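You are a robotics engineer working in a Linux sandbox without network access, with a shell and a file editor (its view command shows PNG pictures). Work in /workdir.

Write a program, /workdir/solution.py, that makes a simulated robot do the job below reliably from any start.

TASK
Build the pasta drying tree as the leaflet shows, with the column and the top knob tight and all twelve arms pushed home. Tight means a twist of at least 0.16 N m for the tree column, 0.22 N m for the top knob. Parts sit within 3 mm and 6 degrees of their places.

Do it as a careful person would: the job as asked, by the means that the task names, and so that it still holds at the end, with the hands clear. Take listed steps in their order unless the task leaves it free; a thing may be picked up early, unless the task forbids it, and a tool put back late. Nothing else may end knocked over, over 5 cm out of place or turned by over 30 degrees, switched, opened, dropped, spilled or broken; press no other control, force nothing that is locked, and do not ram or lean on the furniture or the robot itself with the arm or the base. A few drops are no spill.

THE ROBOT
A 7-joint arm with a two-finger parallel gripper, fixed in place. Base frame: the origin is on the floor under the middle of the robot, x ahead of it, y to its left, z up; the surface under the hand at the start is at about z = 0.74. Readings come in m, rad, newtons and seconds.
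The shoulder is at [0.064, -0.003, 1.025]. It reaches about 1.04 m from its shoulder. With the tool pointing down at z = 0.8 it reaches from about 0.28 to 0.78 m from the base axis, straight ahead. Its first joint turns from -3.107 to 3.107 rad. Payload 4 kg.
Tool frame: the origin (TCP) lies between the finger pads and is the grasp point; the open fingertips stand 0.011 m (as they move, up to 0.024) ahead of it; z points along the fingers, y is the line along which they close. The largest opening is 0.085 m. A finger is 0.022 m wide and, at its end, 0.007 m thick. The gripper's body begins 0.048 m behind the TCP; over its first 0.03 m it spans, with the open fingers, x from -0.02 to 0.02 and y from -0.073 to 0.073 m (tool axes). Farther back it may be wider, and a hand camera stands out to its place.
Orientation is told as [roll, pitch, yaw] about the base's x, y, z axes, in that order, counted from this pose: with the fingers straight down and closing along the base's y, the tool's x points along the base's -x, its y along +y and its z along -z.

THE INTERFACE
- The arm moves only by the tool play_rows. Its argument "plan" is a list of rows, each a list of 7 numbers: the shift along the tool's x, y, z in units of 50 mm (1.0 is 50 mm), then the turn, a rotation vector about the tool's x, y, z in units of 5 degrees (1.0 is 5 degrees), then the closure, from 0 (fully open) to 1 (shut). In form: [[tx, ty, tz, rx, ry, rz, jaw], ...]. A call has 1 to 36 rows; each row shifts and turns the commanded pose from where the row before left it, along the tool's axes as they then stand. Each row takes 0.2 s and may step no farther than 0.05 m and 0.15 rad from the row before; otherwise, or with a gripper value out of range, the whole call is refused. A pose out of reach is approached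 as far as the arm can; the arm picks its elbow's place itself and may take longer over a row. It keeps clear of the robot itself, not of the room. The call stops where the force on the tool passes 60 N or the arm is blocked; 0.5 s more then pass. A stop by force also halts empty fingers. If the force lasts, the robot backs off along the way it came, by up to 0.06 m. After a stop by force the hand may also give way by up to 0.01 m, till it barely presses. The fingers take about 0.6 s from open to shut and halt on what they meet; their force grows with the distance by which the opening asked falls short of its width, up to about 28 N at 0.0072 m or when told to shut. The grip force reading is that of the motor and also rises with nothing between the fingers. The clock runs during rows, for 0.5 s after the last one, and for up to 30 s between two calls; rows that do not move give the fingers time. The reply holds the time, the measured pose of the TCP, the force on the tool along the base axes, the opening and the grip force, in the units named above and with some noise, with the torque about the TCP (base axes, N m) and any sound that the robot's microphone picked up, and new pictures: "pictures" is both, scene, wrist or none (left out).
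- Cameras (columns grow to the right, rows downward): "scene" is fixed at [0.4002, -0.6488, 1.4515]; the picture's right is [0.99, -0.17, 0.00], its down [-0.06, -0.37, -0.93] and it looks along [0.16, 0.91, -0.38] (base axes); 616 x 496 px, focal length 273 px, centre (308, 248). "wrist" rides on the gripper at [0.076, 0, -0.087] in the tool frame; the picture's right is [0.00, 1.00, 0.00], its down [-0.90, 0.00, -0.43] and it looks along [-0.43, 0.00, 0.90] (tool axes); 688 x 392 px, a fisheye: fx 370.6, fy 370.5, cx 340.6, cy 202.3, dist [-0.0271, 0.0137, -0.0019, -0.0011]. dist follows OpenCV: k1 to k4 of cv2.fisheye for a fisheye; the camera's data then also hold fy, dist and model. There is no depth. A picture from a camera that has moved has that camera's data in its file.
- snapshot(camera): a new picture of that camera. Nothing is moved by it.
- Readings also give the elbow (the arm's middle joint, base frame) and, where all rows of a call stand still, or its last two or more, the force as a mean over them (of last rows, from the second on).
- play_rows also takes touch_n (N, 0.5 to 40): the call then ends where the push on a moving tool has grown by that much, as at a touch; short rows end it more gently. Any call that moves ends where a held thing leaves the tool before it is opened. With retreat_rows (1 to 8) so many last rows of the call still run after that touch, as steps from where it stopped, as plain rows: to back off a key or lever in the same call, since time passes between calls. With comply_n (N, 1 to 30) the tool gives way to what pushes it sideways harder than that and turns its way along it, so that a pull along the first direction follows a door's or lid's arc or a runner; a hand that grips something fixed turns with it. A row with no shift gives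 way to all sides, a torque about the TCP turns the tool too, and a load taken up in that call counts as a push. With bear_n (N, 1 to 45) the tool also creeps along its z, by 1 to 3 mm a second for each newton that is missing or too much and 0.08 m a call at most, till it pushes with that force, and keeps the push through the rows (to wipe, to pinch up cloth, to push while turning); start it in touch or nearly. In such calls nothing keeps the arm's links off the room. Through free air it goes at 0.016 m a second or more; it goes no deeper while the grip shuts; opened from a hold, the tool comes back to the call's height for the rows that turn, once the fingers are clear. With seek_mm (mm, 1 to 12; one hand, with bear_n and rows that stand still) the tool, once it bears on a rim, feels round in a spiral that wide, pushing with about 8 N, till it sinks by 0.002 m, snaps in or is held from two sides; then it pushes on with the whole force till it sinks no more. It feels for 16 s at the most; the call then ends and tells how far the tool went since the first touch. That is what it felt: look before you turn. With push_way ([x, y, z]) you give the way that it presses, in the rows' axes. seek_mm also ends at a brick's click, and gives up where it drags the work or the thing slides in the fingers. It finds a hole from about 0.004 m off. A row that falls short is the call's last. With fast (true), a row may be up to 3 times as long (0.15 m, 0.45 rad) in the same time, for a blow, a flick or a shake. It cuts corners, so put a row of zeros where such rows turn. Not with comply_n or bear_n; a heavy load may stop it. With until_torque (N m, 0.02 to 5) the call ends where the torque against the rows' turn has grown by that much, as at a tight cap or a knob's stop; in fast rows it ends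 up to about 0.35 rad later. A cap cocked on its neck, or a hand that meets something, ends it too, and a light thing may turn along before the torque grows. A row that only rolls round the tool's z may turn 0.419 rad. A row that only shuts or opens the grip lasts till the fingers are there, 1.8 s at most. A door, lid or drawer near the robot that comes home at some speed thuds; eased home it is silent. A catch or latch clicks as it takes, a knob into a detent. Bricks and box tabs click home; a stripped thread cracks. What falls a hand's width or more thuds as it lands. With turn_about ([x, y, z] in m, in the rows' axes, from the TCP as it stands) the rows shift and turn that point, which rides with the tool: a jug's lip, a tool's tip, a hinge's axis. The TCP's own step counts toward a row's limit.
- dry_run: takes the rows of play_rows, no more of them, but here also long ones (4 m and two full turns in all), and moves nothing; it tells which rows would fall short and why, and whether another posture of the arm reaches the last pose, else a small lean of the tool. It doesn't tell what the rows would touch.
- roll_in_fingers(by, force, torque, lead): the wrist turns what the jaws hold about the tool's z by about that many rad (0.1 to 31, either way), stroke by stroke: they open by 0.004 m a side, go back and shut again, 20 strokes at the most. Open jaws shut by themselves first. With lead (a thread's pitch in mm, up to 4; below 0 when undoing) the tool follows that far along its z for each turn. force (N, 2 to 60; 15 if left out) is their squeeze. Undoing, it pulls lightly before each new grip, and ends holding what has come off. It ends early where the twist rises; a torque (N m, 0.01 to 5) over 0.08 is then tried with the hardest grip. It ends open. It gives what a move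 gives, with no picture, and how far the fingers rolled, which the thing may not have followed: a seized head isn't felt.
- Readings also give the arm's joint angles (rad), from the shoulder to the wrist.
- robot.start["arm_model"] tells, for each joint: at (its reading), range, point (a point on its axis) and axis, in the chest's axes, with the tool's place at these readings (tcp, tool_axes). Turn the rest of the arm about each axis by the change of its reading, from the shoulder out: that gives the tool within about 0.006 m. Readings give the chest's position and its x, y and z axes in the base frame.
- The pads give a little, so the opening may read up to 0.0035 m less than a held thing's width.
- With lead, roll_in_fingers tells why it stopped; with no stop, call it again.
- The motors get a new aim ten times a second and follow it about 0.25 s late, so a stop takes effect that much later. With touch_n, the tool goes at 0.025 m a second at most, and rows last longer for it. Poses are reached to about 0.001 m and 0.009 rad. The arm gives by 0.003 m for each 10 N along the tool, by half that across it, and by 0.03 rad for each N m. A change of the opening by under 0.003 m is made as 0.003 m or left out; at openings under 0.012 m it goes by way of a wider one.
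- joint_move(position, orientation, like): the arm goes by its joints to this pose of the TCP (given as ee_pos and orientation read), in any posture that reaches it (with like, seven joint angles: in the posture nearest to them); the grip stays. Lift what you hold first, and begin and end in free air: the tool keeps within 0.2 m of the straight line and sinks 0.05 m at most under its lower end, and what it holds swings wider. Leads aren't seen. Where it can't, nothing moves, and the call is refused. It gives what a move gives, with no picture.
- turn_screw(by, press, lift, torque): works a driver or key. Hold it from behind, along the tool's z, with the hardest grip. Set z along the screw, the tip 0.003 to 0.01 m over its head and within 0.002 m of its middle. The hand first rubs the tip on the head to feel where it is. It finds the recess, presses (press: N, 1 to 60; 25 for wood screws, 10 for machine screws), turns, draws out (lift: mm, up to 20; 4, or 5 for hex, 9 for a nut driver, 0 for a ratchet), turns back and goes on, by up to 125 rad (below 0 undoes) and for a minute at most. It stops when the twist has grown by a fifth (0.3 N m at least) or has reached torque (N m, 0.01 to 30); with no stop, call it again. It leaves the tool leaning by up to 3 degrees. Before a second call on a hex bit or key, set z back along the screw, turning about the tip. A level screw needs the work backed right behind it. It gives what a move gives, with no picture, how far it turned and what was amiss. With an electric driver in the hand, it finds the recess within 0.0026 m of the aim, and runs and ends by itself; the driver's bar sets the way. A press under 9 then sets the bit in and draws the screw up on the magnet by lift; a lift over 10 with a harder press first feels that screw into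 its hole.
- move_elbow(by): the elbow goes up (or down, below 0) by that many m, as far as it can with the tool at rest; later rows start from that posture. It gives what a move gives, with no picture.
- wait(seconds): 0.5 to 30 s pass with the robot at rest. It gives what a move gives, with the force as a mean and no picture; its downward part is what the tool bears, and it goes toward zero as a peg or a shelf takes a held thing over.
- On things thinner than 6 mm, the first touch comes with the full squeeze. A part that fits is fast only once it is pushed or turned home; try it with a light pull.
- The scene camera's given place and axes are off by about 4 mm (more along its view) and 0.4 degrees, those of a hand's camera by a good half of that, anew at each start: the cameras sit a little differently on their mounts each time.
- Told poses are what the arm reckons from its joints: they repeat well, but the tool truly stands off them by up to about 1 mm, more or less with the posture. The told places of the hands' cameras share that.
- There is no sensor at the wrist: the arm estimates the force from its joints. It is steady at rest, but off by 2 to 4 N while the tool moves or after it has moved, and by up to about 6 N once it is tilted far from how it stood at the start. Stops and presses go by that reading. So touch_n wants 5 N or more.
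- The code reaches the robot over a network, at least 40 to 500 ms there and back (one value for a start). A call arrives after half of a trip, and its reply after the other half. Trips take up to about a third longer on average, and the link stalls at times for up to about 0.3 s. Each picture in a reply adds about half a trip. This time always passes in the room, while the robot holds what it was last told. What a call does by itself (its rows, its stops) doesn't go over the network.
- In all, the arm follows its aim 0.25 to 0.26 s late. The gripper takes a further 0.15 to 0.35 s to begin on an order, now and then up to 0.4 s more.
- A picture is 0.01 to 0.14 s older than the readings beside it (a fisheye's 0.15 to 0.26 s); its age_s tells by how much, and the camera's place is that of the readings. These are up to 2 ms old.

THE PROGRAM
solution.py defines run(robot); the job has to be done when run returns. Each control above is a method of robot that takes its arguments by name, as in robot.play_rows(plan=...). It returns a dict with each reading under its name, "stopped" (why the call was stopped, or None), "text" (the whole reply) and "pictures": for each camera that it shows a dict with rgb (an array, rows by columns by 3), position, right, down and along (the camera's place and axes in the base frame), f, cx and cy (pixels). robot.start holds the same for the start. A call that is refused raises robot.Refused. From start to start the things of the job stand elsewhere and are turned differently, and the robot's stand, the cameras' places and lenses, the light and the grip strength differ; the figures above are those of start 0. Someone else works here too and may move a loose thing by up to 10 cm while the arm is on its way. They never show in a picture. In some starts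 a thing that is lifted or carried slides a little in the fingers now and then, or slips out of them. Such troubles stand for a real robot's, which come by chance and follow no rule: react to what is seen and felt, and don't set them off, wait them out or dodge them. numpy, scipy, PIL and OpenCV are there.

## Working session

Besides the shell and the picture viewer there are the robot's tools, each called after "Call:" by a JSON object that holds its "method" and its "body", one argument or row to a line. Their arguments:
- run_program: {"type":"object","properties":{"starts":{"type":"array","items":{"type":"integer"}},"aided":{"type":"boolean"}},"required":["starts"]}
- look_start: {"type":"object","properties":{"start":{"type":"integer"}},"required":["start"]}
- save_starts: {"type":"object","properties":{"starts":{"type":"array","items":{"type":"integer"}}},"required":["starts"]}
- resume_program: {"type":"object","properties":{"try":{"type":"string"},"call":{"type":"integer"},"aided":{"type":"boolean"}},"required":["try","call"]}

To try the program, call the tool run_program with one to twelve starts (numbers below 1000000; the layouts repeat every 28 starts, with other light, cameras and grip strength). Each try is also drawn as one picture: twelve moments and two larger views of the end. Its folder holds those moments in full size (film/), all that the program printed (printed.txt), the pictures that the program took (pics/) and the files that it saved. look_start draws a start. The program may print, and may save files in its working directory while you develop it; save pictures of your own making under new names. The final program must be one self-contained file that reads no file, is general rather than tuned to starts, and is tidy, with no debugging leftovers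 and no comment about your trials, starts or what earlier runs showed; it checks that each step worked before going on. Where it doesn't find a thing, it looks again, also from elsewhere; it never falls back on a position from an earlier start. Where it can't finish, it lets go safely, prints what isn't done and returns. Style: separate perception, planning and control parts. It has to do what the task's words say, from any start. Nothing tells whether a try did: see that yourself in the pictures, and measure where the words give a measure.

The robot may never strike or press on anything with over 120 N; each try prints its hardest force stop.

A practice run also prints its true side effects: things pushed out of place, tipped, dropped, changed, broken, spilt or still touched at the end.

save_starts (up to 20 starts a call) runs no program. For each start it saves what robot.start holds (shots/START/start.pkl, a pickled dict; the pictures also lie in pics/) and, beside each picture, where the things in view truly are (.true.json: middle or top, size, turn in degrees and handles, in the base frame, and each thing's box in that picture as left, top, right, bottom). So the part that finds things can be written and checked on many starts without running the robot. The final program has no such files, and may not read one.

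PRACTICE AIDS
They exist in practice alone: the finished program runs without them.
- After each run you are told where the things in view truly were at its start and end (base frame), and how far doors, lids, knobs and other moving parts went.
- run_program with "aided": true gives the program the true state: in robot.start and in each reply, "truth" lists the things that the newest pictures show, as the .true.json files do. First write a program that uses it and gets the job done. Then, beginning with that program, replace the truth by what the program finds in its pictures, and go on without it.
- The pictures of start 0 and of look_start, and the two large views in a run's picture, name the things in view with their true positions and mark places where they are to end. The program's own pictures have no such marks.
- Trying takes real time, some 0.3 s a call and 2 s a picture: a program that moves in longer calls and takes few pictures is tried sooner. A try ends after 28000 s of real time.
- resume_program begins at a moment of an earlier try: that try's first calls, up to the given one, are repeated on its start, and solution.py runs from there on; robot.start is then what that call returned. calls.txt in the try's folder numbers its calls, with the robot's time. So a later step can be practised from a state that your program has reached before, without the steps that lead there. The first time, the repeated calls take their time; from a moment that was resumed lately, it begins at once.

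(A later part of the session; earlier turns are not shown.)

```bash
cd /workdir && cat src/80_hands.py
```

```text
# ======================================================================================
# Control: handling the parts
# ======================================================================================

class Hands:
    """Picks parts up, fits them and lets them go."""

    def __init__(self, arm, eyes):
        self.arm, self.eyes, self.scene, self.planner = arm, eyes, eyes.scene, eyes.planner

    def go(self, pose, opening=None):
        self.arm.travel(pose, self.scene.obstacles(), opening)

    # ---- taking and leaving

    def fetch(self, kind, targets):
        """Sees to it that a part of this kind is held with a grasp that suits one of the targets."""
        arm, planner = self.arm, self.planner
        if arm.held and arm.held.kind is kind and planner.placings(arm.held, targets, arm.posture()):
            return
        if arm.held:
            self.put_aside()
        placing = planner.placing_table(kind, targets)
        if placing.max() <= 0:
            raise NoWay(f"the place of the {kind.name} cannot be reached")
        for _ in range(4):
            if self.pick_up(kind, placing):
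                return
            if self.pick_up(kind, planner.placing_table(kind, planner.free_places(kind, arm.pose.p)[::4])):
                self.put_aside()
            elif parts := self.scene.of_kind(kind):
                self.shove(max(parts, key=self.scene.trust))
            else:
                break
        raise Lost(f"no {kind.name} is seen where it can be picked up")

    def pick_up(self, kind, placing):
        """Picks up a part with a grasp that suits placing; returns whether there was room to take one."""
        arm, planner = self.arm, self.planner
        for _ in range(4):
            if not (pick := planner.next_pick(kind, placing, arm.posture())):
                break
            trace("pick", kind.name, pick.score, "lean", np.arccos(-pick.grasp.axis[2]), pick.grasp.p * 1e3)
            views = self.examine(pick)
            part = self.eyes.refit(pick.part, views)
            if pick := planner.best_pick(part, placing, arm.posture()):
                trace("   anew", pick.score, pick.opening * 1e3, "lean", np.arccos(-pick.grasp.axis[2]), pick.grasp.p * 1e3)
                if kind is HUB:
                    pick = pick.spun(self.eyes.hole_turn(Part(HUB, pick.frame), views) or 0.0)
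                self.lift(pick)
                return True
        return False

    def examine(self, pick):
        """Close views of the part to be picked; the last one is from the start of the pick."""
        kind, views = pick.part.kind, []
        start = pick.tool.advanced(-self.planner.BACK_OFF)
        if not pick.part.plumb:
            options = list(itertools.product((-0.09, 0.09, -0.06, 0.06, 0.0), (0.02, 0.07, 0.14)))
            poses = [start.shifted(aside * start.R[:, 1] + rise * UP) for aside, rise in options]
            costs = [3 * rise - 6 * abs(aside) for aside, rise in options]
            views.append(self.eyes.look_from(poses, costs, pick.opening))
        elif kind is HUB and unit(start.world(CAMERA_PLACE) - pick.part.middle)[2] > 0.75:
            views.append(self.eyes.look_at(pick.part.middle, bearing(start.R[:, 0]), 0.9, 0.18))
        self.go(start, pick.opening)
        return views + [self.eyes.look()]

    def lift(self, pick):
        part, start = pick.part, pick.tool.advanced(-self.planner.BACK_OFF)
        if np.any(np.array([*self.arm.pose.gap(start), abs(self.arm.opening - pick.opening)]) > (0.02, 0.12, 0.005)):
            self.go(start, pick.opening)
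        try:
            self.take_hold(part.kind, pick.frame, pick.grasp)
        except Lost:
            self.scene.misses.append(part.middle)
            raise
        self.scene.loose.remove(part)
        self.arm.move(self.arm.aim.shifted(self.planner.LIFT * UP), step=0.012)

    def shove(self, part):
        """Pushes a part that cannot be picked up towards where it can, and looks where it has gone."""
        arm, eyes = self.arm, self.eyes
        part = eyes.refit(part, eyes.look_across(part))
        push, (above, start, touch, end) = ShovePlanner(self.planner, part).plan()
        trace("shove", part.middle * 1e3, start.p * 1e3, push.shift * 1e3, push.aside * 1e3, start.R.T.ravel())
        arm.grip(0)
        self.go(above)
        for pose in (start, touch, end):
            if arm.push(pose, step=0.004, touch_n=7):
                break
        trace("shoved", (arm.pose.p - end.p) * 1e3, arm.force)
        arm.move(arm.pose.shifted(-0.004 * push.way))
        arm.move(arm.aim.shifted(above.p - start.p))
        eyes.take_stock(eyes.look_across(push.outcome(part)) + eyes.sweep())

    def approach(self, pose):
        """Brings the open fingers round a part, the last stretch ready to stop at a touch."""
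        self.arm.move(pose.advanced(-0.03))
        if self.arm.push(pose, step=0.005, touch_n=9) and self.arm.pose.gap(pose)[0] > 0.003:
            self.arm.move(pose.advanced(-0.05))
            raise Lost("the fingers met something on their way to a part")

    def close_on(self, kind):
        self.arm.grip(0)
        if not self.arm.grips(kind):
            width = self.arm.opening
            self.let_go(kind)
            raise Lost(f"the fingers closed to {1000 * width:.0f} mm and not on the {kind.name}")

    def take_hold(self, kind, frame, hold):
        """Grasps a part with this pose, so that it can be carried."""
        self.approach(frame @ hold)
        self.close_on(kind)
        error = (frame @ hold).inverse() @ self.arm.pose
        self.arm.held = Held(kind, hold @ Pose(error.p * (1, 0, 1), about(1, turn_vector(error.R)[1])))

    def let_go(self, kind):
        """Opens the fingers and draws them back."""
        self.arm.held = None
        self.arm.grip(open_width(kind))
        self.arm.move(self.arm.aim.advanced(-self.planner.RETREAT), step=0.012)

    def bring(self, targets):
        """Carries the held part to the way in of one of the targets; returns the part's pose at that target."""
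        held = self.arm.held
        for target, frame in self.planner.placings(held, targets, self.arm.posture())[:6]:
            with contextlib.suppress(NoWay):
                self.go((frame @ held.grasp).shifted(target.way_out))
                return frame
        raise BadGrip(f"the {held.kind.name} cannot be brought to its place as it is held")

    def put_aside(self):
        """Sets the held part down on a free spot of the table."""
        arm, held = self.arm, self.arm.held
        frame = self.bring(self.planner.free_places(held.kind, arm.pose.p))
        arm.move((frame @ held.grasp).shifted(0.03 * UP), step=0.012)
        arm.push((frame @ held.grasp).shifted(-(SET_DOWN_GAP + 0.003) * UP), step=0.004, touch_n=6)
        arm.push(arm.pose.shifted(0.002 * UP))
        self.scene.loose.append(Part(held.kind, frame.shifted(-SET_DOWN_GAP * UP), 1.0))
        self.let_go(held.kind)

    # ---- the parts on the axis of the tree

    def foot_height(self):
        return self.arm.load().pose.p[2]

    def hover(self, target, post):
        """Brings the held part over the post, which has to be seen there; returns the part's pose at the target."""
        def centred(pose):
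            return Pose(self.scene.on_axis(pose.p[2]), pose.R)

        frame = self.bring([target])
        if self.eyes.sight_post(post):
            frame = self.bring([replace(target, pose=centred(target.pose))])
        return centred(frame)

    def find_post(self, frame, top, depth):
        """Lowers the held part until the post with this top is in its bore; returns its tool pose at the frame."""
        arm = self.arm
        across = unit(at_height(arm.pose.R[:, 1], 0))
        for offset in search_offsets(0.0018 * np.cross(UP, across), 0.0018 * across, 25):
            seated = (frame @ arm.held.grasp).shifted(offset)
            above = seated.shifted((top + 0.005 - frame.p[2]) * UP)
            arm.move(above)
            arm.push(above.shifted(-(0.005 + depth) * UP), step=0.003, touch_n=6)
            trace("peck", offset * 1e3, (self.foot_height() - top) * 1e3, arm.force)
            if self.foot_height() < top - min(0.009, (top - frame.p[2]) / 2):
                return seated
            arm.move(above)
        arm.move(above.shifted(0.02 * UP))
        raise Lost(f"the {arm.held.kind.name} does not go on its post")

    def lower(self, seated, rest):
        """Lowers the held part along its post until something bears it at about this height."""
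        for _ in range(3):
            self.arm.push(seated.shifted(-0.007 * UP), step=0.005, touch_n=8)
            if self.foot_height() < rest + 0.006:
                break

    def mount(self, kind, post, rest, yaw=0.0):
        """Fetches a part and leaves it on the post, with its foot at the height rest."""
        arm, top = self.arm, post.pose.p[2] + post.kind.length
        target = Target(upright(self.scene.on_axis(rest), yaw), (top + 0.025 - rest) * UP, kind is HUB)
        self.fetch(kind, [target])
        frame = target.pose
        try:
            frame = self.hover(target, post)
            seated = self.find_post(frame, top, min(0.015, top - rest + 0.0065))
            if top - rest > FREE_DROP + 0.001:
                self.lower(seated, rest)
            trace("rest", (self.foot_height() - rest) * 1e3, arm.force)
            if self.foot_height() < rest - 0.0045:
                arm.move(arm.pose.shifted((top + 0.025 - self.foot_height()) * UP))
                raise Lost(f"there is nothing under the {kind.name}")
            arm.push(arm.pose.shifted(0.0012 * UP))
        except Lost:
            if arm.held or level_distance(arm.pose.p, frame.p) > 0.05:
                raise
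        self.scene.mounted.append(Part(kind, frame))
        self.let_go(kind)

    def reach_round(self, part, holds, turn):
        """Brings the open fingers round a mounted part for turning it; earlier holds are preferred."""
        frame, hold = self.planner.mounted_grip(
            part, stack(holds), 0.1 * np.arange(len(holds)), self.arm.posture(), turn)
        self.go((frame @ hold).advanced(-self.planner.RETREAT), max(open_width(part.kind), 0.04))
        self.approach(frame @ hold)
        return frame, hold

    def turn_hub(self, hub, turn):
        """Turns a hub that sits on the rod."""
        holds = [grasp(HUB, lean, -0.005, level, high)
                 for lean, level in ((1.4, 0.013), (1.2, 0.01), (1.0, 0.007), (0.8, 0.004)) for high in (False, True)]
        frame, hold = self.reach_round(hub, holds, turn)
        self.close_on(HUB)
        self.arm.play([frame @ spin(angle) @ hold for angle in np.linspace(0, turn, int(abs(turn) / 0.06) + 2)[1:]])
        hub.pose = hub.pose @ spin(turn)
        self.let_go(HUB)

    def spin_down(self, part, hold, kind, most):
        """Rolls a part down its thread by something of this kind at its top, until the twist rises or by most."""
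        self.reach_round(part, [hold], -1.5)
        rolled, stopped = 0.0, False
        while rolled < most - 2 and not stopped:
            self.arm.keep_elbow_up(0.05)
            angle, stopped = self.arm.roll(min(most - rolled, 12.0), THREAD_PITCH)
            trace("rolled", angle, stopped, self.arm.pose.p)
            rolled += max(angle, 1.0)
        self.let_go(kind)

    def tighten(self, part, holds, torque, stroke):
        """Turns a part slowly, grip after grip; returns whether twice in a row a short turn met the torque."""
        arm, firm = self.arm, 0
        frame, hold = self.reach_round(part, holds, -stroke)
        for count in itertools.count():
            self.close_on(part.kind)
            stop = arm.play([frame @ spin(-angle) @ hold for angle in np.arange(0.04, stroke, 0.04)], until_torque=torque)
            turned = -turn_vector(arm.pose.R @ (frame @ hold).R.T)[2]
            trace("tighten", turned, stop, arm.reply["ft_torque"], arm.force)
            met = bool(stop) and stop != FELL_SHORT
            firm = firm + 1 if met and turned < 0.35 else 0
            if firm == 2 or count >= (9 if met else 3):
                self.let_go(part.kind)
                return firm == 2
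            arm.grip(open_width(part.kind))
            arm.play([frame @ spin(-angle) @ hold for angle in np.linspace(turned, 0, int(abs(turned) / 0.1) + 2)[1:]])

    # ---- the arms

    def plug_in(self, hub):
        """Fetches an arm and pushes it home in a free hole of the hub."""
        arm, scene = self.arm, self.scene
        self.fetch(ARM, [hole_target(hole) for hole in scene.free_holes(hub)])
        options = self.planner.placings(arm.held, [hole_target(hole) for hole in scene.free_holes(hub)], arm.posture())
        if not options:
            raise BadGrip("the arm cannot be brought to a hole as it is held")
        hole = self.eyes.measure_hole(hub, options[0][0].pose.axis)
        frame = self.bring([hole_target(hole)])
        with contextlib.suppress(Lost):
            if not Insertion(arm, frame).from_outside():
                raise Trouble("the arm does not go into its hole")
        self.release_in(hole)

    def release_in(self, hole):
        """Lets an arm go in a hole, and looks whether it is there."""
        scene = self.scene
        scene.mounted.append(hanging(hole))
        self.let_go(ARM)
        if seen := self.eyes.hanging_in(hole, [self.eyes.look()]):
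            scene.mounted[-1] = seen
        else:
            self.eyes.inspect_arms()
            if not any(part.distance(hole.advanced(0.04).p) < 0.004 for part in scene.built(ARM)):
                raise Lost("the arm is not in its hole")

    def push_home(self, part):
        """Takes hold of an arm that stands out of its hole and pushes it to the bottom."""
        holes = [hole for hub in self.scene.built(HUB) for hole in hole_poses(hub.pose)]
        hole = min(holes, key=lambda hole: part.distance(hole.advanced(0.03).p))
        frame, hold = self.planner.mounted_grip(part, *grasp_choices(ARM), self.arm.posture())
        self.go((frame @ hold).advanced(-self.planner.RETREAT), open_width(ARM))
        self.take_hold(ARM, frame, hold)
        out = max(self.scene.protrusion(part), 0.0)
        self.scene.mounted.remove(part)
        with contextlib.suppress(Lost):
            Insertion(self.arm, frame.advanced(-out)).from_inside()
        self.release_in(hole)


class Insertion:
    """Pushes the held arm into a hole by feel; frame is its pose at the bottom. Depths count from there outwards."""

    OUTSIDE, ENTERED, NEARLY, PRESSED, FORCED = 0.0225, 0.014, 0.0025, -0.0025, -0.0065
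    MISS, JAM, BOTTOM = 2.6, 3.2, 3.0

    def __init__(self, arm, frame):
        self.arm, self.way, self.home = arm, frame.axis, frame @ arm.held.grasp
        self.free = arm.force

    def press(self, depth, step=0.002):
        """Aims the tip at this depth; returns with what force it is held back."""
        self.arm.push(self.home.shifted(depth * self.way), step)
        force = self.arm.force - self.free
        trace("   press", depth * 1e3, "at", (self.arm.pose.p - self.home.p) @ self.way * 1e3, "F",
              np.array([force @ self.way, force @ np.cross(UP, self.way), force[2]]))
        return force @ self.way

    def give_way(self):
        """Follows the sideways force, which would wedge the arm in the hole."""
        force = self.arm.force - self.free
        aside = force - (force @ self.way) * self.way
        self.home = self.home.shifted(0.0004 * max(np.linalg.norm(aside) - 1.5, 0) * unit(aside))

    def from_outside(self):
        """Feels for the hole and pushes on to its bottom; returns whether it got there, else it draws out."""
        first = self.home
        for offset in search_offsets(0.0018 * UP, 0.0018 * np.cross(UP, self.way), 13):
            self.home = first.shifted(offset)
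            self.press(self.OUTSIDE, 0.006)
            self.free = self.arm.force
            trace("probe", offset * 1e3)
            if self.press(self.ENTERED) < self.MISS and self.from_inside():
                return True
            self.press(self.OUTSIDE, 0.005)
        self.press(0.035, 0.006)
        return False

    def from_inside(self):
        """Pushes on to the bottom; returns whether that was felt."""
        self.give_way()
        nearly = self.press(self.NEARLY, 0.004)
        if nearly > self.JAM:
            return False
        self.give_way()
        if self.press(self.PRESSED) - nearly < self.BOTTOM:
            forced = self.press(self.FORCED)
            back = self.press(self.NEARLY + 0.001)
            if forced - back < 0.8 * self.BOTTOM or back > self.JAM:
                return False
            self.press(self.PRESSED - (0.003 if forced < 8 else 0.001))
        self.press((self.arm.pose.p - self.home.p) @ self.way - 0.001)
        return True
```

```bash
cd /workdir && cat src/60_control.py src/90_job.py
```

```text
# ======================================================================================
# Control: rows for the arm and the fingers
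# ======================================================================================

class Arm:
    """Turns poses and paths into rows, and keeps the latest readings and what is in the hand."""

    SHIFT_UNIT, TURN_UNIT, MAX_ROWS = 0.05, np.radians(5), 36

    def __init__(self, robot):
        self.robot = robot
        self.kin = Kinematics(robot.start)
        self.closure, self.held = 0.0, None
        self.read(robot.start)
        self.aim = self.pose

    def read(self, reply):
        self.reply = reply
        self.pose = Pose(np.array(reply["ee_pos"]),
                         Rotation.from_euler("xyz", reply["orientation"]).as_matrix() @ TOOL_DOWN)
        self.opening = reply["width"]
        self.force = np.array(reply.get("mean force", reply["force"]))

    def call(self, control, **arguments):
        try:
            self.read(getattr(self.robot, control)(**arguments))
        except self.robot.Refused as refusal:
            raise Trouble(f"the robot refused {control}: {refusal}") from refusal
        return self.reply["stopped"]

    def posture(self):
        """The elbow-up posture for the present pose, on the winding that the wrist really has."""
        q = self.kin.inverse(self.pose)
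        roll = self.reply["joint angles"][6]
        q[5] = roll + wrap(q[5] - roll)
        return q

    def load(self):
        return self.held.part(self.pose)

    def spheres(self, opening=None):
        """Spheres round the hand, opened to this width if that is wider, and round what it holds."""
        hand = hand_spheres(max(self.opening, opening or 0.0))
        return np.vstack([hand, self.held.spheres()]) if self.held else hand

    def grips(self, kind):
        """Whether the fingers are as far apart as a part of this kind is wide."""
        return abs(self.opening - kind.grip_width + 0.001) < 0.004

    def play(self, poses, **options):
        """Steps the commanded pose through the poses; returns why it stopped early, or None."""
        poses = self.line(self.aim, poses[0], 0.049, 0.148) + poses[1:]
        for first in range(0, len(poses), self.MAX_ROWS):
            aims = [self.aim, *poses[first:first + self.MAX_ROWS]]
            rows = [np.r_[one.local(other.p) / self.SHIFT_UNIT, turn_vector(one.R.T @ other.R) / self.TURN_UNIT,
                          self.closure].tolist() for one, other in itertools.pairwise(aims)]
            stop = self.call("play_rows", plan=rows, **options)
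            shift, turn = aims[-1].gap(self.pose)
            stop = stop or (FELL_SHORT if shift > 0.015 or turn > 0.05 else None)
            self.aim = self.pose if stop else aims[-1]
            if self.held and (self.opening < 0.004 or "left the tool" in (stop or "")):
                kind, self.held = self.held.kind, None
                raise Lost(f"the {kind.name} has left the fingers")
            if stop:
                return stop
        return None

    def line(self, start, goal, step=0.04, turn=0.13):
        """Poses along the straight line, at most one step apart."""
        shift, angle = start.gap(goal)
        count = int(max(1, np.ceil(shift / step), np.ceil(angle / turn)))
        return [start.towards(goal, (i + 1) / count) for i in range(count)]

    def push(self, goal, step=0.003, **options):
        """Goes straight towards a goal at which something may be in the way."""
        return self.play(self.line(self.aim, goal, step) + [goal], **options)

    def move(self, goal, step=0.02):
        """Goes straight to a goal through free air."""
        if stop := self.play(self.line(self.aim, goal, step) + [goal]):
            raise Trouble(f"a straight move was stopped: {stop}")
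        self.settle()

    def settle(self):
        """In free air, takes the measured pose as a hint of where the commanded one really is."""
        self.aim = self.aim.towards(self.pose, 0.6)

    def travel(self, goal, obstacles, opening=None):
        """Goes to the goal round the obstacles; empty fingers take on the opening on the way."""
        q_goal = self.kin.inverse(goal)
        if self.kin.margin(q_goal) < -0.06:
            raise NoWay("a pose is out of reach")
        spheres = self.spheres(None if self.held else opening)
        for _ in range(3):
            self.keep_elbow_up()
            legs = RoadMap(self.kin, self.posture(), q_goal, spheres, obstacles).legs()
            if legs is None:
                raise NoWay("there is no clear path to a pose")
            if opening is not None and not self.held:
                self.closure = self.closure_for(opening)
            stop = self.follow(self.paced(legs, goal), obstacles)
            if stop not in (None, FELL_SHORT):
                raise Trouble(f"the arm was stopped on its way: {stop}")
            if self.pose.gap(goal)[0] < 0.008 and stop is None:
                return
        raise NoWay("the arm fell short of a pose")

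    def follow(self, poses, obstacles):
        """Plays a path; where the arm's links pass near something, in short stretches with the elbow kept up."""
        postures = self.kin.inverse(stack(poses))
        tight = self.kin.link_clearance(postures, obstacles).min() < 0.045
        for stretch in np.array_split(np.arange(len(poses)), -(-len(poses) // 7) if tight else 1):
            if stop := self.play([poses[i] for i in stretch]):
                return stop
            self.settle()
            self.keep_elbow_up(self.kin.ELBOW_PLAY if tight else 0.08)
        return None

    def paced(self, legs, goal):
        """Row poses along dense legs, with a rest at each corner."""
        poses = []
        for leg in legs:
            shifts = np.linalg.norm(np.diff(leg.p, axis=0), axis=1) / 0.04
            turns = np.linalg.norm(turn_vector(leg.R[1:] @ np.swapaxes(leg.R[:-1], 1, 2)), axis=1) / 0.13
            effort = np.r_[0, np.cumsum(np.maximum(shifts, turns))]
            for mark in np.linspace(0, effort[-1], int(np.ceil(effort[-1])) + 1)[1:]:
                index = np.interp(mark, effort, np.arange(len(effort)))
                low = min(int(index), len(effort) - 2)
                pose = leg[low].towards(leg[low + 1], index - low)
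                poses += self.line(poses[-1] if poses else self.aim, pose, 0.049, 0.148)
            poses += poses[-1:]
        return poses[:-1] + self.line(poses[-1] if poses else self.aim, goal) + [goal]

    def keep_elbow_up(self, slack=0.08):
        """Paths are planned for the elbow at its highest, but it drifts aside as the arm moves."""
        if np.linalg.norm(self.kin.forward(self.posture())[0] - self.reply["elbow"]) > slack:
            self.call("move_elbow", by=0.3)
            self.settle()

    @staticmethod
    def closure_for(opening):
        return float(np.clip(1 - opening / MAX_OPENING, 0, 1))

    def grip(self, opening):
        self.closure = self.closure_for(opening)
        self.play([self.aim])

    def roll(self, angle, pitch):
        """Rolls what is between the fingers clockwise down a thread; returns how far, and whether it stopped."""
        stop = self.call("roll_in_fingers", by=angle, force=20, torque=0.1, lead=1000 * pitch)
        self.aim, self.closure = self.pose, self.closure_for(self.opening)
        return self.reply["fingers rolled"], bool(stop)

    def picture(self):
        """A picture of the hand camera, taken once the arm is at rest."""
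        self.play([self.aim], pictures="wrist")
        return self.reply["pictures"]["wrist"]


# ======================================================================================
# The job
# ======================================================================================

class Job:
    """The steps of the leaflet. Each can be begun again after trouble."""

    LEVELS = ("bottom", "middle", "top")
    ATTEMPTS, YAW_TOLERANCE, PROTRUSION = 7, np.radians(3), 0.0022
    TORQUE_MARGIN = 1.35

    def __init__(self, robot):
        self.arm = Arm(robot)
        self.scene = Scene(self.arm.kin.shoulder)
        self.planner = GraspPlanner(self.arm.kin, self.scene)
        self.eyes = Eyes(self.arm, self.scene, self.planner)
        self.hands = Hands(self.arm, self.eyes)
        self.left = list(self.steps())

    def steps(self):
        yield "looking over the table", self.eyes.survey
        yield "setting the column on its stud", self.set_column
        yield "screwing the column tight", self.screw_column
        for level, name in enumerate(self.LEVELS):
            yield f"fitting the {name} hub", functools.partial(self.fit_hub, level)
            yield f"fitting the {name} spacer", functools.partial(self.fit_spacer, level)
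        yield "staggering the hubs", self.stagger_hubs
        yield "setting the knob on the rod", self.set_knob
        yield "screwing the knob tight", self.screw_knob
        yield "making room at the arms", self.free_arms
        for (level, name), count in itertools.product(enumerate(self.LEVELS), range(1, 5)):
            yield f"fitting arm {count} of the {name} hub", functools.partial(self.fit_arms, level, count)
        yield "checking that all arms are home", self.check_arms

    def work(self):
        """Does the steps in their order, up to one that keeps failing."""
        while self.left and self.persist(*self.left[0]):
            del self.left[0]

    def persist(self, name, step):
        trace("STEP", name)
        trouble = None
        for attempt in range(self.ATTEMPTS):
            try:
                if trouble and self.scene.base:
                    self.recover(trouble, thorough=attempt > 1 and attempt % 2 == 0)
                step()
                return True
            except Trouble as error:
                trouble = error
                print(f"Trouble while {name}: {trouble}.")
                trace("TROUBLE", trouble)
        return False

    def recover(self, trouble, thorough):
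        """Looks over the table again if something is not in its place, and gives up a bad grip."""
        if thorough or isinstance(trouble, Lost):
            self.eyes.take_stock(self.eyes.sweep())
        if self.arm.held and (thorough or isinstance(trouble, BadGrip)):
            self.hands.put_aside()

    def stand_clear(self):
        """Puts down what is still held and takes the hand up and away from the tree."""
        arm = self.arm
        with contextlib.suppress(Trouble):
            if arm.held:
                self.hands.put_aside()
        with contextlib.suppress(Trouble):
            if self.scene.base and arm.pose.p[2] < stack_height(3) + 0.07:
                self.eyes.look_down_on(self.scene.on_axis(stack_height(3)), wrap(arm.posture()[5]), 0.25)

    def rod(self):
        return Part(ROD, upright(self.scene.on_axis(stack_height(0))))

    def set_column(self):
        if not self.scene.built(COLUMN):
            self.hands.mount(COLUMN, self.scene.base, TABLE_Z + BASE.length - FREE_DROP)
        self.eyes.confirm(self.scene.built(COLUMN)[0])

    def screw_column(self):
        holds = [grasp(COLUMN, lean, -0.009, 0.07) for lean in (0.85, 0.7, 1.1)]
        self.screw_tight(self.scene.built(COLUMN)[0], TABLE_Z + BASE_HEIGHT, COLUMN_TORQUE + 0.06,
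                         grasp(ROD, 0.0, 0.0, COLUMN.length - 0.035), ROD, holds, 0.9)

    def screw_tight(self, part, seat, torque, top_hold, top, holds, stroke):
        """Spins a part down by its top, which is of the kind top, and tightens it with one of the holds."""
        for _ in range(4):
            turns_left = (part.pose.p[2] - seat) / THREAD_PITCH
            self.hands.spin_down(part, top_hold, top, 2 * np.pi * turns_left + 8)
            part.pose = upright(self.scene.on_axis(seat))
            if self.hands.tighten(part, holds, self.TORQUE_MARGIN * torque, stroke):
                self.eyes.check_tree()
                return
        raise Trouble(f"the {part.kind.name} does not get tight")

    def fit_hub(self, level):
        hubs = self.scene.built(HUB)
        if len(hubs) == level:
            yaw = bearing(hubs[-1].pose.R[:, 0]) + HUB_STAGGER if hubs else self.planner.first_hub_yaw()
            self.hands.mount(HUB, self.rod(), stack_height(level), yaw)
        hub = self.scene.built(HUB)[level]
        self.eyes.confirm(hub)
        if (turn := self.eyes.hole_turn(hub, [self.eyes.latest])) is not None:
            self.eyes.turn_hubs({hub: turn})

    def fit_spacer(self, level):
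        if len(self.scene.built(SPACER)) == level:
            self.hands.mount(SPACER, self.rod(), stack_height(level) + HUB.length)
        self.eyes.confirm(self.scene.built(SPACER)[level])

    def stagger_hubs(self):
        """Turns the upper hubs until each stands 30 degrees on from the one below."""
        hubs = self.scene.built(HUB)
        for _ in range(6):
            if not self.eyes.check_tree():
                raise Trouble("the holes of a hub are not seen")
            yaws = np.array([bearing(hub.pose.R[:, 0]) for hub in hubs])
            errors = wrap(yaws - yaws[0] - HUB_STAGGER * np.arange(3), np.pi / 2)
            if np.ptp(errors) < self.YAW_TOLERANCE:
                return
            wrong = 1 if abs(errors[1]) > self.YAW_TOLERANCE / 2 else 2
            self.hands.turn_hub(hubs[wrong], -errors[wrong])
        raise Trouble("the hubs do not stay staggered")

    def set_knob(self):
        if not self.scene.built(KNOB):
            self.hands.mount(KNOB, self.rod(), stack_height(0) + ROD.length - FREE_DROP)
        self.eyes.confirm(self.scene.built(KNOB)[0])

    def screw_knob(self):
        hold = grasp(KNOB, 0.0, 0.0, KNOB_CENTRE - 0.012)
        self.screw_tight(self.scene.built(KNOB)[0], stack_height(3), KNOB_TORQUE, hold, KNOB, [hold], 1.4)

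    def free_arms(self):
        """Pushes out the arms that lie cornered, while the tree is still slim; what fails is left for later."""
        for _ in range(3):
            cornered = [arm for arm in self.scene.of_kind(ARM) if self.planner.cornered(arm)]
            if not cornered:
                break
            try:
                self.hands.shove(max(cornered, key=self.scene.trust))
            except Trouble as trouble:
                print(f"Trouble while making room at an arm: {trouble}.")
                trace("TROUBLE", trouble)
                self.eyes.take_stock(self.eyes.sweep())

    def fit_arms(self, level, count):
        hub = self.scene.built(HUB)[level]
        while len(self.scene.arms_of(hub)) < count:
            self.hands.plug_in(hub)
            for _ in range(2):
                if self.scene.protrusion(self.scene.mounted[-1]) > 2 * self.PROTRUSION:
                    self.hands.push_home(self.scene.mounted[-1])

    def check_arms(self):
        """Looks at all arms; fits those that are missing and pushes home those that stand out."""
        scene = self.scene
        for _ in range(3):
            self.eyes.inspect_arms()
            standing_out = [arm for arm in scene.built(ARM) if scene.protrusion(arm) > self.PROTRUSION]
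            if len(scene.built(ARM)) == KIT[ARM] and not standing_out:
                return
            for arm in standing_out:
                self.hands.push_home(arm)
            for level in range(3):
                self.fit_arms(level, 4)
        raise Trouble("not all arms stay home")


def run(robot):
    job = Job(robot)
    try:
        job.work()
    finally:
        job.stand_clear()
        print("Not done: " + "; ".join(name for name, _ in job.left) + "." if job.left else "The tree is built.")
```

```bash
cd /workdir && cat src/70_looking.py
```

```text
# ======================================================================================
# Control: looking
# ======================================================================================

class Eyes:
    """Takes the hand camera to where it is needed and keeps the scene up to date."""

    SWEEP_STEP, SWEEP_HEIGHT, SAFE_HEIGHT = np.radians(17), 1.175, 1.04
    SWEEPS = ((0.52, 0.0, 0.0), (0.44, 0.5, 0.35), (0.56, 0.25, -0.3), (0.38, 0.75, 0.0))
    HOLE_CONTRAST, TREE_MOVED, TREE_TURNED = 0.17, 0.0025, np.radians(3)

    def __init__(self, arm, scene, planner):
        self.arm, self.kin, self.scene, self.planner = arm, arm.kin, scene, planner
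        self.camera, self.latest = HandCamera(), None
        self.bearings, self.sweeps = [], 0

    def look(self):
        """A view from where the hand is, without what the held part hides."""
        picture = self.arm.picture()
        if self.camera.table_tint is None:
            self.camera.learn_tint([picture])
        self.latest = View(self.camera, picture, self.arm.opening)
        return self.latest.without([self.arm.load()] if self.arm.held else [])

    def look_from(self, poses, costs, opening=None):
        """A view from the best of the poses that can be reached."""
        spheres = self.arm.spheres(None if self.arm.held else opening)
        poses = self.planner.best_viewpoints(stack(poses), np.array(costs), spheres, self.arm.posture())
        for pose in poses[:2] + poses[3:40:8]:
            with contextlib.suppress(NoWay):
                self.arm.travel(pose, self.scene.obstacles(), opening)
                return self.look()
        raise NoWay("there is no room to look from")

    def look_at(self, point, side, slant, distance, spread=np.pi, aims=((0.35, 0.0),)):
        """A view of the point, as nearly as there is room from this side, at this slant and from so far."""
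        options = list(itertools.product(
            np.arange(-spread, spread + 0.01, np.pi / 12), (0, -0.15, 0.15, -0.35), (0, 0.04, 0.09, 0.16), aims))
        poses = [aimed_at(point, side + a, slant + b, distance + c, *aim) for a, b, c, aim in options]
        return self.look_from(poses, [abs(a) + 1.5 * abs(b) + 5 * c for a, b, c, _ in options])

    def look_down_on(self, point, turn, distance):
        """A view from straight above, with the camera on this side as seen from the robot."""
        options = list(itertools.product(np.radians(np.arange(-150, 151, 15)), (0.3, 0.15, 0.45), (0, 0.05, 0.12, 0.2)))
        poses = [aimed_at(point, self.kin.bearing_of(point) + a, 0.0, distance + c, b) for a, b, c in options]
        return self.look_from(poses, [abs(a - turn) + abs(b - 0.3) + 8 * c for a, b, c in options], MAX_OPENING)

    def look_across(self, part):
        """Two views of a part on the table, one from either side of it."""
        across = bearing(part.pose.axis) + np.pi / 2
        self.arm.grip(MAX_OPENING / 2)
        return [self.look_at(part.middle, across + turn, 0.4, 0.22, aims=((0.3, 0.0), (0.3, 0.4), (0.3, -0.4)))
                for turn in (0, np.pi)]

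    # ---- the table

    def station(self, at, distance, twist, height):
        return holding(CAMERA_PLACE, at_height(self.kin.shoulder + distance * heading(at), height),
                       tool_axes(at - np.pi / 2 + twist))

    def first_sweep(self):
        """Views along an arc over the table: to the left, then to the right, as far as the table goes."""
        arm, views, self.bearings = self.arm, [], []
        arm.move(Pose(at_height(arm.pose.p, max(arm.pose.p[2], self.SAFE_HEIGHT + 0.06)), arm.pose.R))
        first, (distance, _, twist) = self.kin.bearing_of(arm.pose.p), self.SWEEPS[0]
        for steps, ahead in ((range(8), (0.45, 2.0)), (range(-1, -8, -1), (-1.0, 0.08))):
            for at in first + self.SWEEP_STEP * np.array(steps):
                arm.travel(self.station(at, distance, twist, self.SWEEP_HEIGHT), [Wall(self.SAFE_HEIGHT * UP, UP)])
                views.append(self.look())
                self.bearings.append(at)
                seen = wrap(self.kin.bearing_of(table_points(views[-1:], self.kin.shoulder)) - at)
                if np.sum((seen > ahead[0]) & (seen < ahead[1])) < 200:
                    break
        self.camera.learn_tint([view.picture for view in views])
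        return [View(self.camera, view.picture, MAX_OPENING) for view in views]

    def sweep(self):
        """Views along the arc again, each time from somewhere else."""
        self.sweeps += 1
        distance, phase, twist = self.SWEEPS[self.sweeps % len(self.SWEEPS)]
        height = max([self.SWEEP_HEIGHT] + [part.reversed().p[2] + 0.14 for part in self.scene.mounted])
        bearings, views = np.sort(self.bearings) + (phase - 0.5) * self.SWEEP_STEP, []
        options = list(itertools.product((0, 0.06), (0, 0.05)))
        for at in bearings[::1 if self.kin.bearing_of(self.arm.pose.p) < bearings.mean() else -1]:
            with contextlib.suppress(NoWay):
                poses = [self.station(at, distance - less, twist, height + rise) for less, rise in options]
                views.append(self.look_from(poses, [8 * (less + rise) for less, rise in options], MAX_OPENING))
        if not views:
            raise Trouble("there is no way to look over the table")
        return views

    def survey(self):
        """Finds the table and all that is on it, and the camera's mounting error."""
        scene, views = self.scene, self.first_sweep()
        scene.table = find_table(views, scene.shoulder)
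        scene.leaflet = find_leaflet(views, scene.table)
        scene.racks = find_racks([view.without(scene.screens()) for view in views], scene.table)
        finder = Finder(views, scene)
        bases = finder.standing(BASE)
        if not (bases and finder.standing(COLUMN)):
            views += self.sweep()
        self.calibrate(bases[:1] + finder.standing(HUB)[:3], views)
        self.take_stock(views)
        views += [self.look_down_on(scene.base.middle, turn, distance)
                  for turn, distance in ((-2.2, 0.33), (-1.6, 0.22), (0.0, 0.22), (1.6, 0.22), (2.2, 0.33))]
        self.calibrate([scene.base] + scene.of_kind(HUB) + scene.of_kind(SPACER), views)
        self.take_stock(views)

    def calibrate(self, parts, views):
        fit = OutlineFit(parts, [sliding(0.01)] * len(parts), views, calibrate=True)
        fit.run(0.012)
        fit.run(0.004)

    def take_stock(self, views):
        """Finds the racks, the base, the tree on it and the parts that are still loose."""
        scene = self.scene
        scene.racks = find_racks([view.without(scene.screens()) for view in views], scene.table) or scene.racks
        bases = Finder(views, replace(scene, mounted=[])).standing(BASE, 0.35 if scene.mounted else 0.6)
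        if not scene.mounted:
            if not bases:
                raise Lost("the base was not found")
            scene.base = bases[0]
        else:
            if bases and level_distance(bases[0].middle, scene.base.middle) > 0.004:
                scene.move_tree(bases[0].middle - scene.base.middle)
            self.check_tree()
            if not all(arm.support for arm in scene.built(ARM)):
                self.inspect_arms()
        finder, scene.loose = Finder(views, scene), []
        for kind, count in KIT.items():
            if left := count - len(scene.built(kind)) - bool(self.arm.held and self.arm.held.kind is kind):
                scene.loose += sorted(finder.all_of(kind, left), key=scene.trust, reverse=True)[:left]
        trace("stock", ' '.join(f"{part.kind.name[0]}{part.support:.2f}" + ('' if part.plumb or part.kind is ARM else f'{part.middle.round(3)}{part.pose.axis.round(2)}') for part in scene.loose))

    # ---- single parts

    def refit(self, part, views):
        """A better estimate of a loose part, which takes its place in the scene."""
        views = [view.without([thing for thing in self.scene.mounted if thing.middle[2] > part.middle[2]])
                 for view in views]
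        if part.plumb:
            shift = sighted(part, views, 0.5)
            better = None if shift is None else replace(part, pose=part.pose.shifted(shift))
        else:
            better = seen_lying(part, views)
        if better is None or better.support < 0.4 or part.kind is ARM and self.scene.is_rail(better):
            self.scene.misses.append(part.middle)
            raise Lost(f"the {part.kind.name} is no longer where it was seen")
        trace("refit", part.kind.name, better.support, (better.middle - part.middle) * 1e3, better.middle)
        self.scene.loose[self.scene.loose.index(part)] = better
        return better

    def hole_turn(self, hub, views):
        """The turn that brings the hub's x onto one of its holes, or None if they are not seen."""
        turn, contrast = hole_yaw(hub, views)
        trace("   yaw", np.degrees(turn), contrast, np.degrees(bearing(hub.pose.R[:, 0]) + turn) % 90)
        return turn if contrast > self.HOLE_CONTRAST else None

    def check_held(self):
        """Takes the pose of the part in the hand from the latest view."""
        arm, expected = self.arm, self.arm.load()
        found = seen_in_hand(expected, arm.pose, self.latest)
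        trace("held", found.kind.name, support(expected, [self.latest]), found.support, "foot",
              expected.pose.local(found.pose.p) @ expected.pose.R.T @ arm.pose.R * 1e3, "tip",
              np.degrees(turn_vector(found.pose.R @ expected.pose.R.T) @ arm.pose.R[:, 1]), arm.opening * 1e3)
        if found.support > 0.33:
            arm.held = Held(found.kind, found.pose.inverse() @ arm.pose)
        astray = np.linalg.norm(expected.pose.local([found.pose.p, found.middle])[:, :2], axis=1).max()
        if not arm.grips(found.kind) or found.kind is ARM and (found.support <= 0.33 or astray > 0.006):
            raise BadGrip(f"the {found.kind.name} has shifted in the fingers")

    # ---- the tree

    def past_arms(self, view):
        """The view without the arms that may hide a part of the trunk."""
        towards = unit(at_height(view.pose.p - self.scene.base.pose.p, 0))
        return view.without([arm for arm in self.scene.built(ARM) if arm.pose.axis @ towards > -0.35])

    def track(self, part, view):
        """Shifts the tree to where the view shows this part of it; returns how far, infinite if it is not seen."""
        shift = sighted(part, [self.past_arms(view)], 0.45, 0.7)
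        if shift is None:
            return np.inf
        self.scene.move_tree(shift)
        return np.linalg.norm(shift)

    def trunk(self):
        """What is known to stand on the axis of the tree, as one part."""
        parts = [part for part in self.scene.built(COLUMN, HUB, SPACER) if part.support]
        return stacked(parts) if parts else self.scene.base

    def check_tree(self):
        """Looks from two sides for where the tree stands, for its last part and for the holes of its hubs.

        Returns whether the holes of all hubs were seen.
        """
        scene, hubs, last = self.scene, self.scene.built(HUB), self.scene.built(COLUMN, HUB, SPACER, KNOB)[-1]
        point = scene.on_axis(min(last.pose.p[2], stack_height(1)) + 0.014 + 0.04 * (last.kind is COLUMN))
        views = [self.look_at(point, bearing(self.arm.pose.world(CAMERA_PLACE) - point), 1.0, 0.21)]
        views.append(self.look_at(point, bearing(views[0].pose.p - point) - np.copysign(1.3, self.arm.posture()[5]),
                                  1.0, 0.21))
        views = [self.past_arms(view) for view in views]
        shift = sighted(self.trunk(), views, 0.5)
        if shift is None:
            raise Lost("the tree is no longer where it was seen")
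        scene.move_tree(shift)
        trace("tree", shift * 1e3, scene.base.pose.p)
        if not last.support:
            last.support = float(sighted(last, views, 0.33) is not None)
            scene.mounted = [part for part in scene.mounted if part is not last or last.support]
        turns = {hub: turn for hub in scene.built(HUB) if (turn := self.hole_turn(hub, views)) is not None}
        self.turn_hubs(turns)
        return len(turns) == len(hubs)

    def turn_hubs(self, turns):
        """Takes over measured turns of hubs; hubs that the knob locks can only turn with the whole tree."""
        common = np.median(list(turns.values())) if turns and self.scene.built(KNOB) else 0.0
        common *= abs(common) > self.TREE_TURNED
        self.scene.move_tree(turn=common)
        for hub, turn in turns.items():
            hub.pose = hub.pose @ spin(turn - common)

    def confirm(self, part):
        """Checks that a part that was put on the axis of the tree is there."""
        if not part.support:
            view = self.look()
            part.support = float(sighted(part, [view], 0.4) is not None)
            if not part.support or self.track(self.trunk(), view) > self.TREE_MOVED:
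                self.check_tree()
        if not part.support:
            raise Lost(f"the {part.kind.name} is not on the tree")

    def sight_post(self, post):
        """Looks past the held part at the base or the rod below; returns whether the hand had to go elsewhere."""
        view = self.look()
        self.check_held()
        moved = self.track(post, view.without(self.scene.built(HUB, SPACER)))
        if post.kind is BASE and moved == np.inf:
            raise Lost("the base is no longer where it was seen")
        if post.kind is BASE or moved <= self.TREE_MOVED:
            return False
        self.check_tree()
        return True

    def measure_hole(self, hub, way):
        """Looks past the held arm at the hole that faces this way; returns its pose as it is seen."""
        aims = list(itertools.product((0.55, 0.35), (-0.3, 0.3)))
        self.look_at(hub.middle + HUB.radius * way, bearing(way), 0.92, 0.22, np.pi / 4, aims)
        self.check_held()
        view = self.past_arms(self.latest.without([self.arm.load()]))
        if self.track(self.trunk(), view) > self.TREE_MOVED:
            self.check_tree()
        offset = hole_offset(hub, max(hole_poses(hub.pose), key=lambda hole: hole.axis @ way).axis, view)
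        if offset is None:
            self.check_tree()
        turn, rise = offset or (0.0, 0.0)
        self.turn_hubs({hub: turn})
        return max(self.scene.free_holes(hub), key=lambda hole: hole.axis @ way).shifted(rise * UP)

    def hanging_in(self, hole, views):
        """The arm that the views show in this hole, or None."""
        core = self.scene.built(HUB, SPACER, KNOB)
        arm = seen_in_hole(hole, [view.without(core) for view in views])
        trace("   hanging", arm.support, self.scene.protrusion(arm) * 1e3, np.degrees(np.arcsin(-arm.pose.axis[2])),
              np.degrees(wrap(bearing(arm.pose.axis) - bearing(hole.axis))))
        return arm if arm.support > 0.3 else None

    def inspect_arms(self):
        """Looks down on all four sides of the tree and takes the arms as they are seen in their holes."""
        scene, hubs = self.scene, self.scene.built(HUB)
        views = [self.look_down_on(hole.advanced(0.11).p, wrap(self.arm.posture()[5]), 0.27)
                 for hole in hole_poses(hubs[1].pose)]
        shift = sighted(self.trunk(), [self.past_arms(view.without(scene.built(KNOB))) for view in views], 0.4)
        if shift is not None:
            scene.move_tree(shift)
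        arms = [self.hanging_in(hole, views) for hub in hubs for hole in hole_poses(hub.pose)]
        scene.mounted = scene.built(COLUMN, HUB, SPACER, KNOB) + [arm for arm in arms if arm]
```

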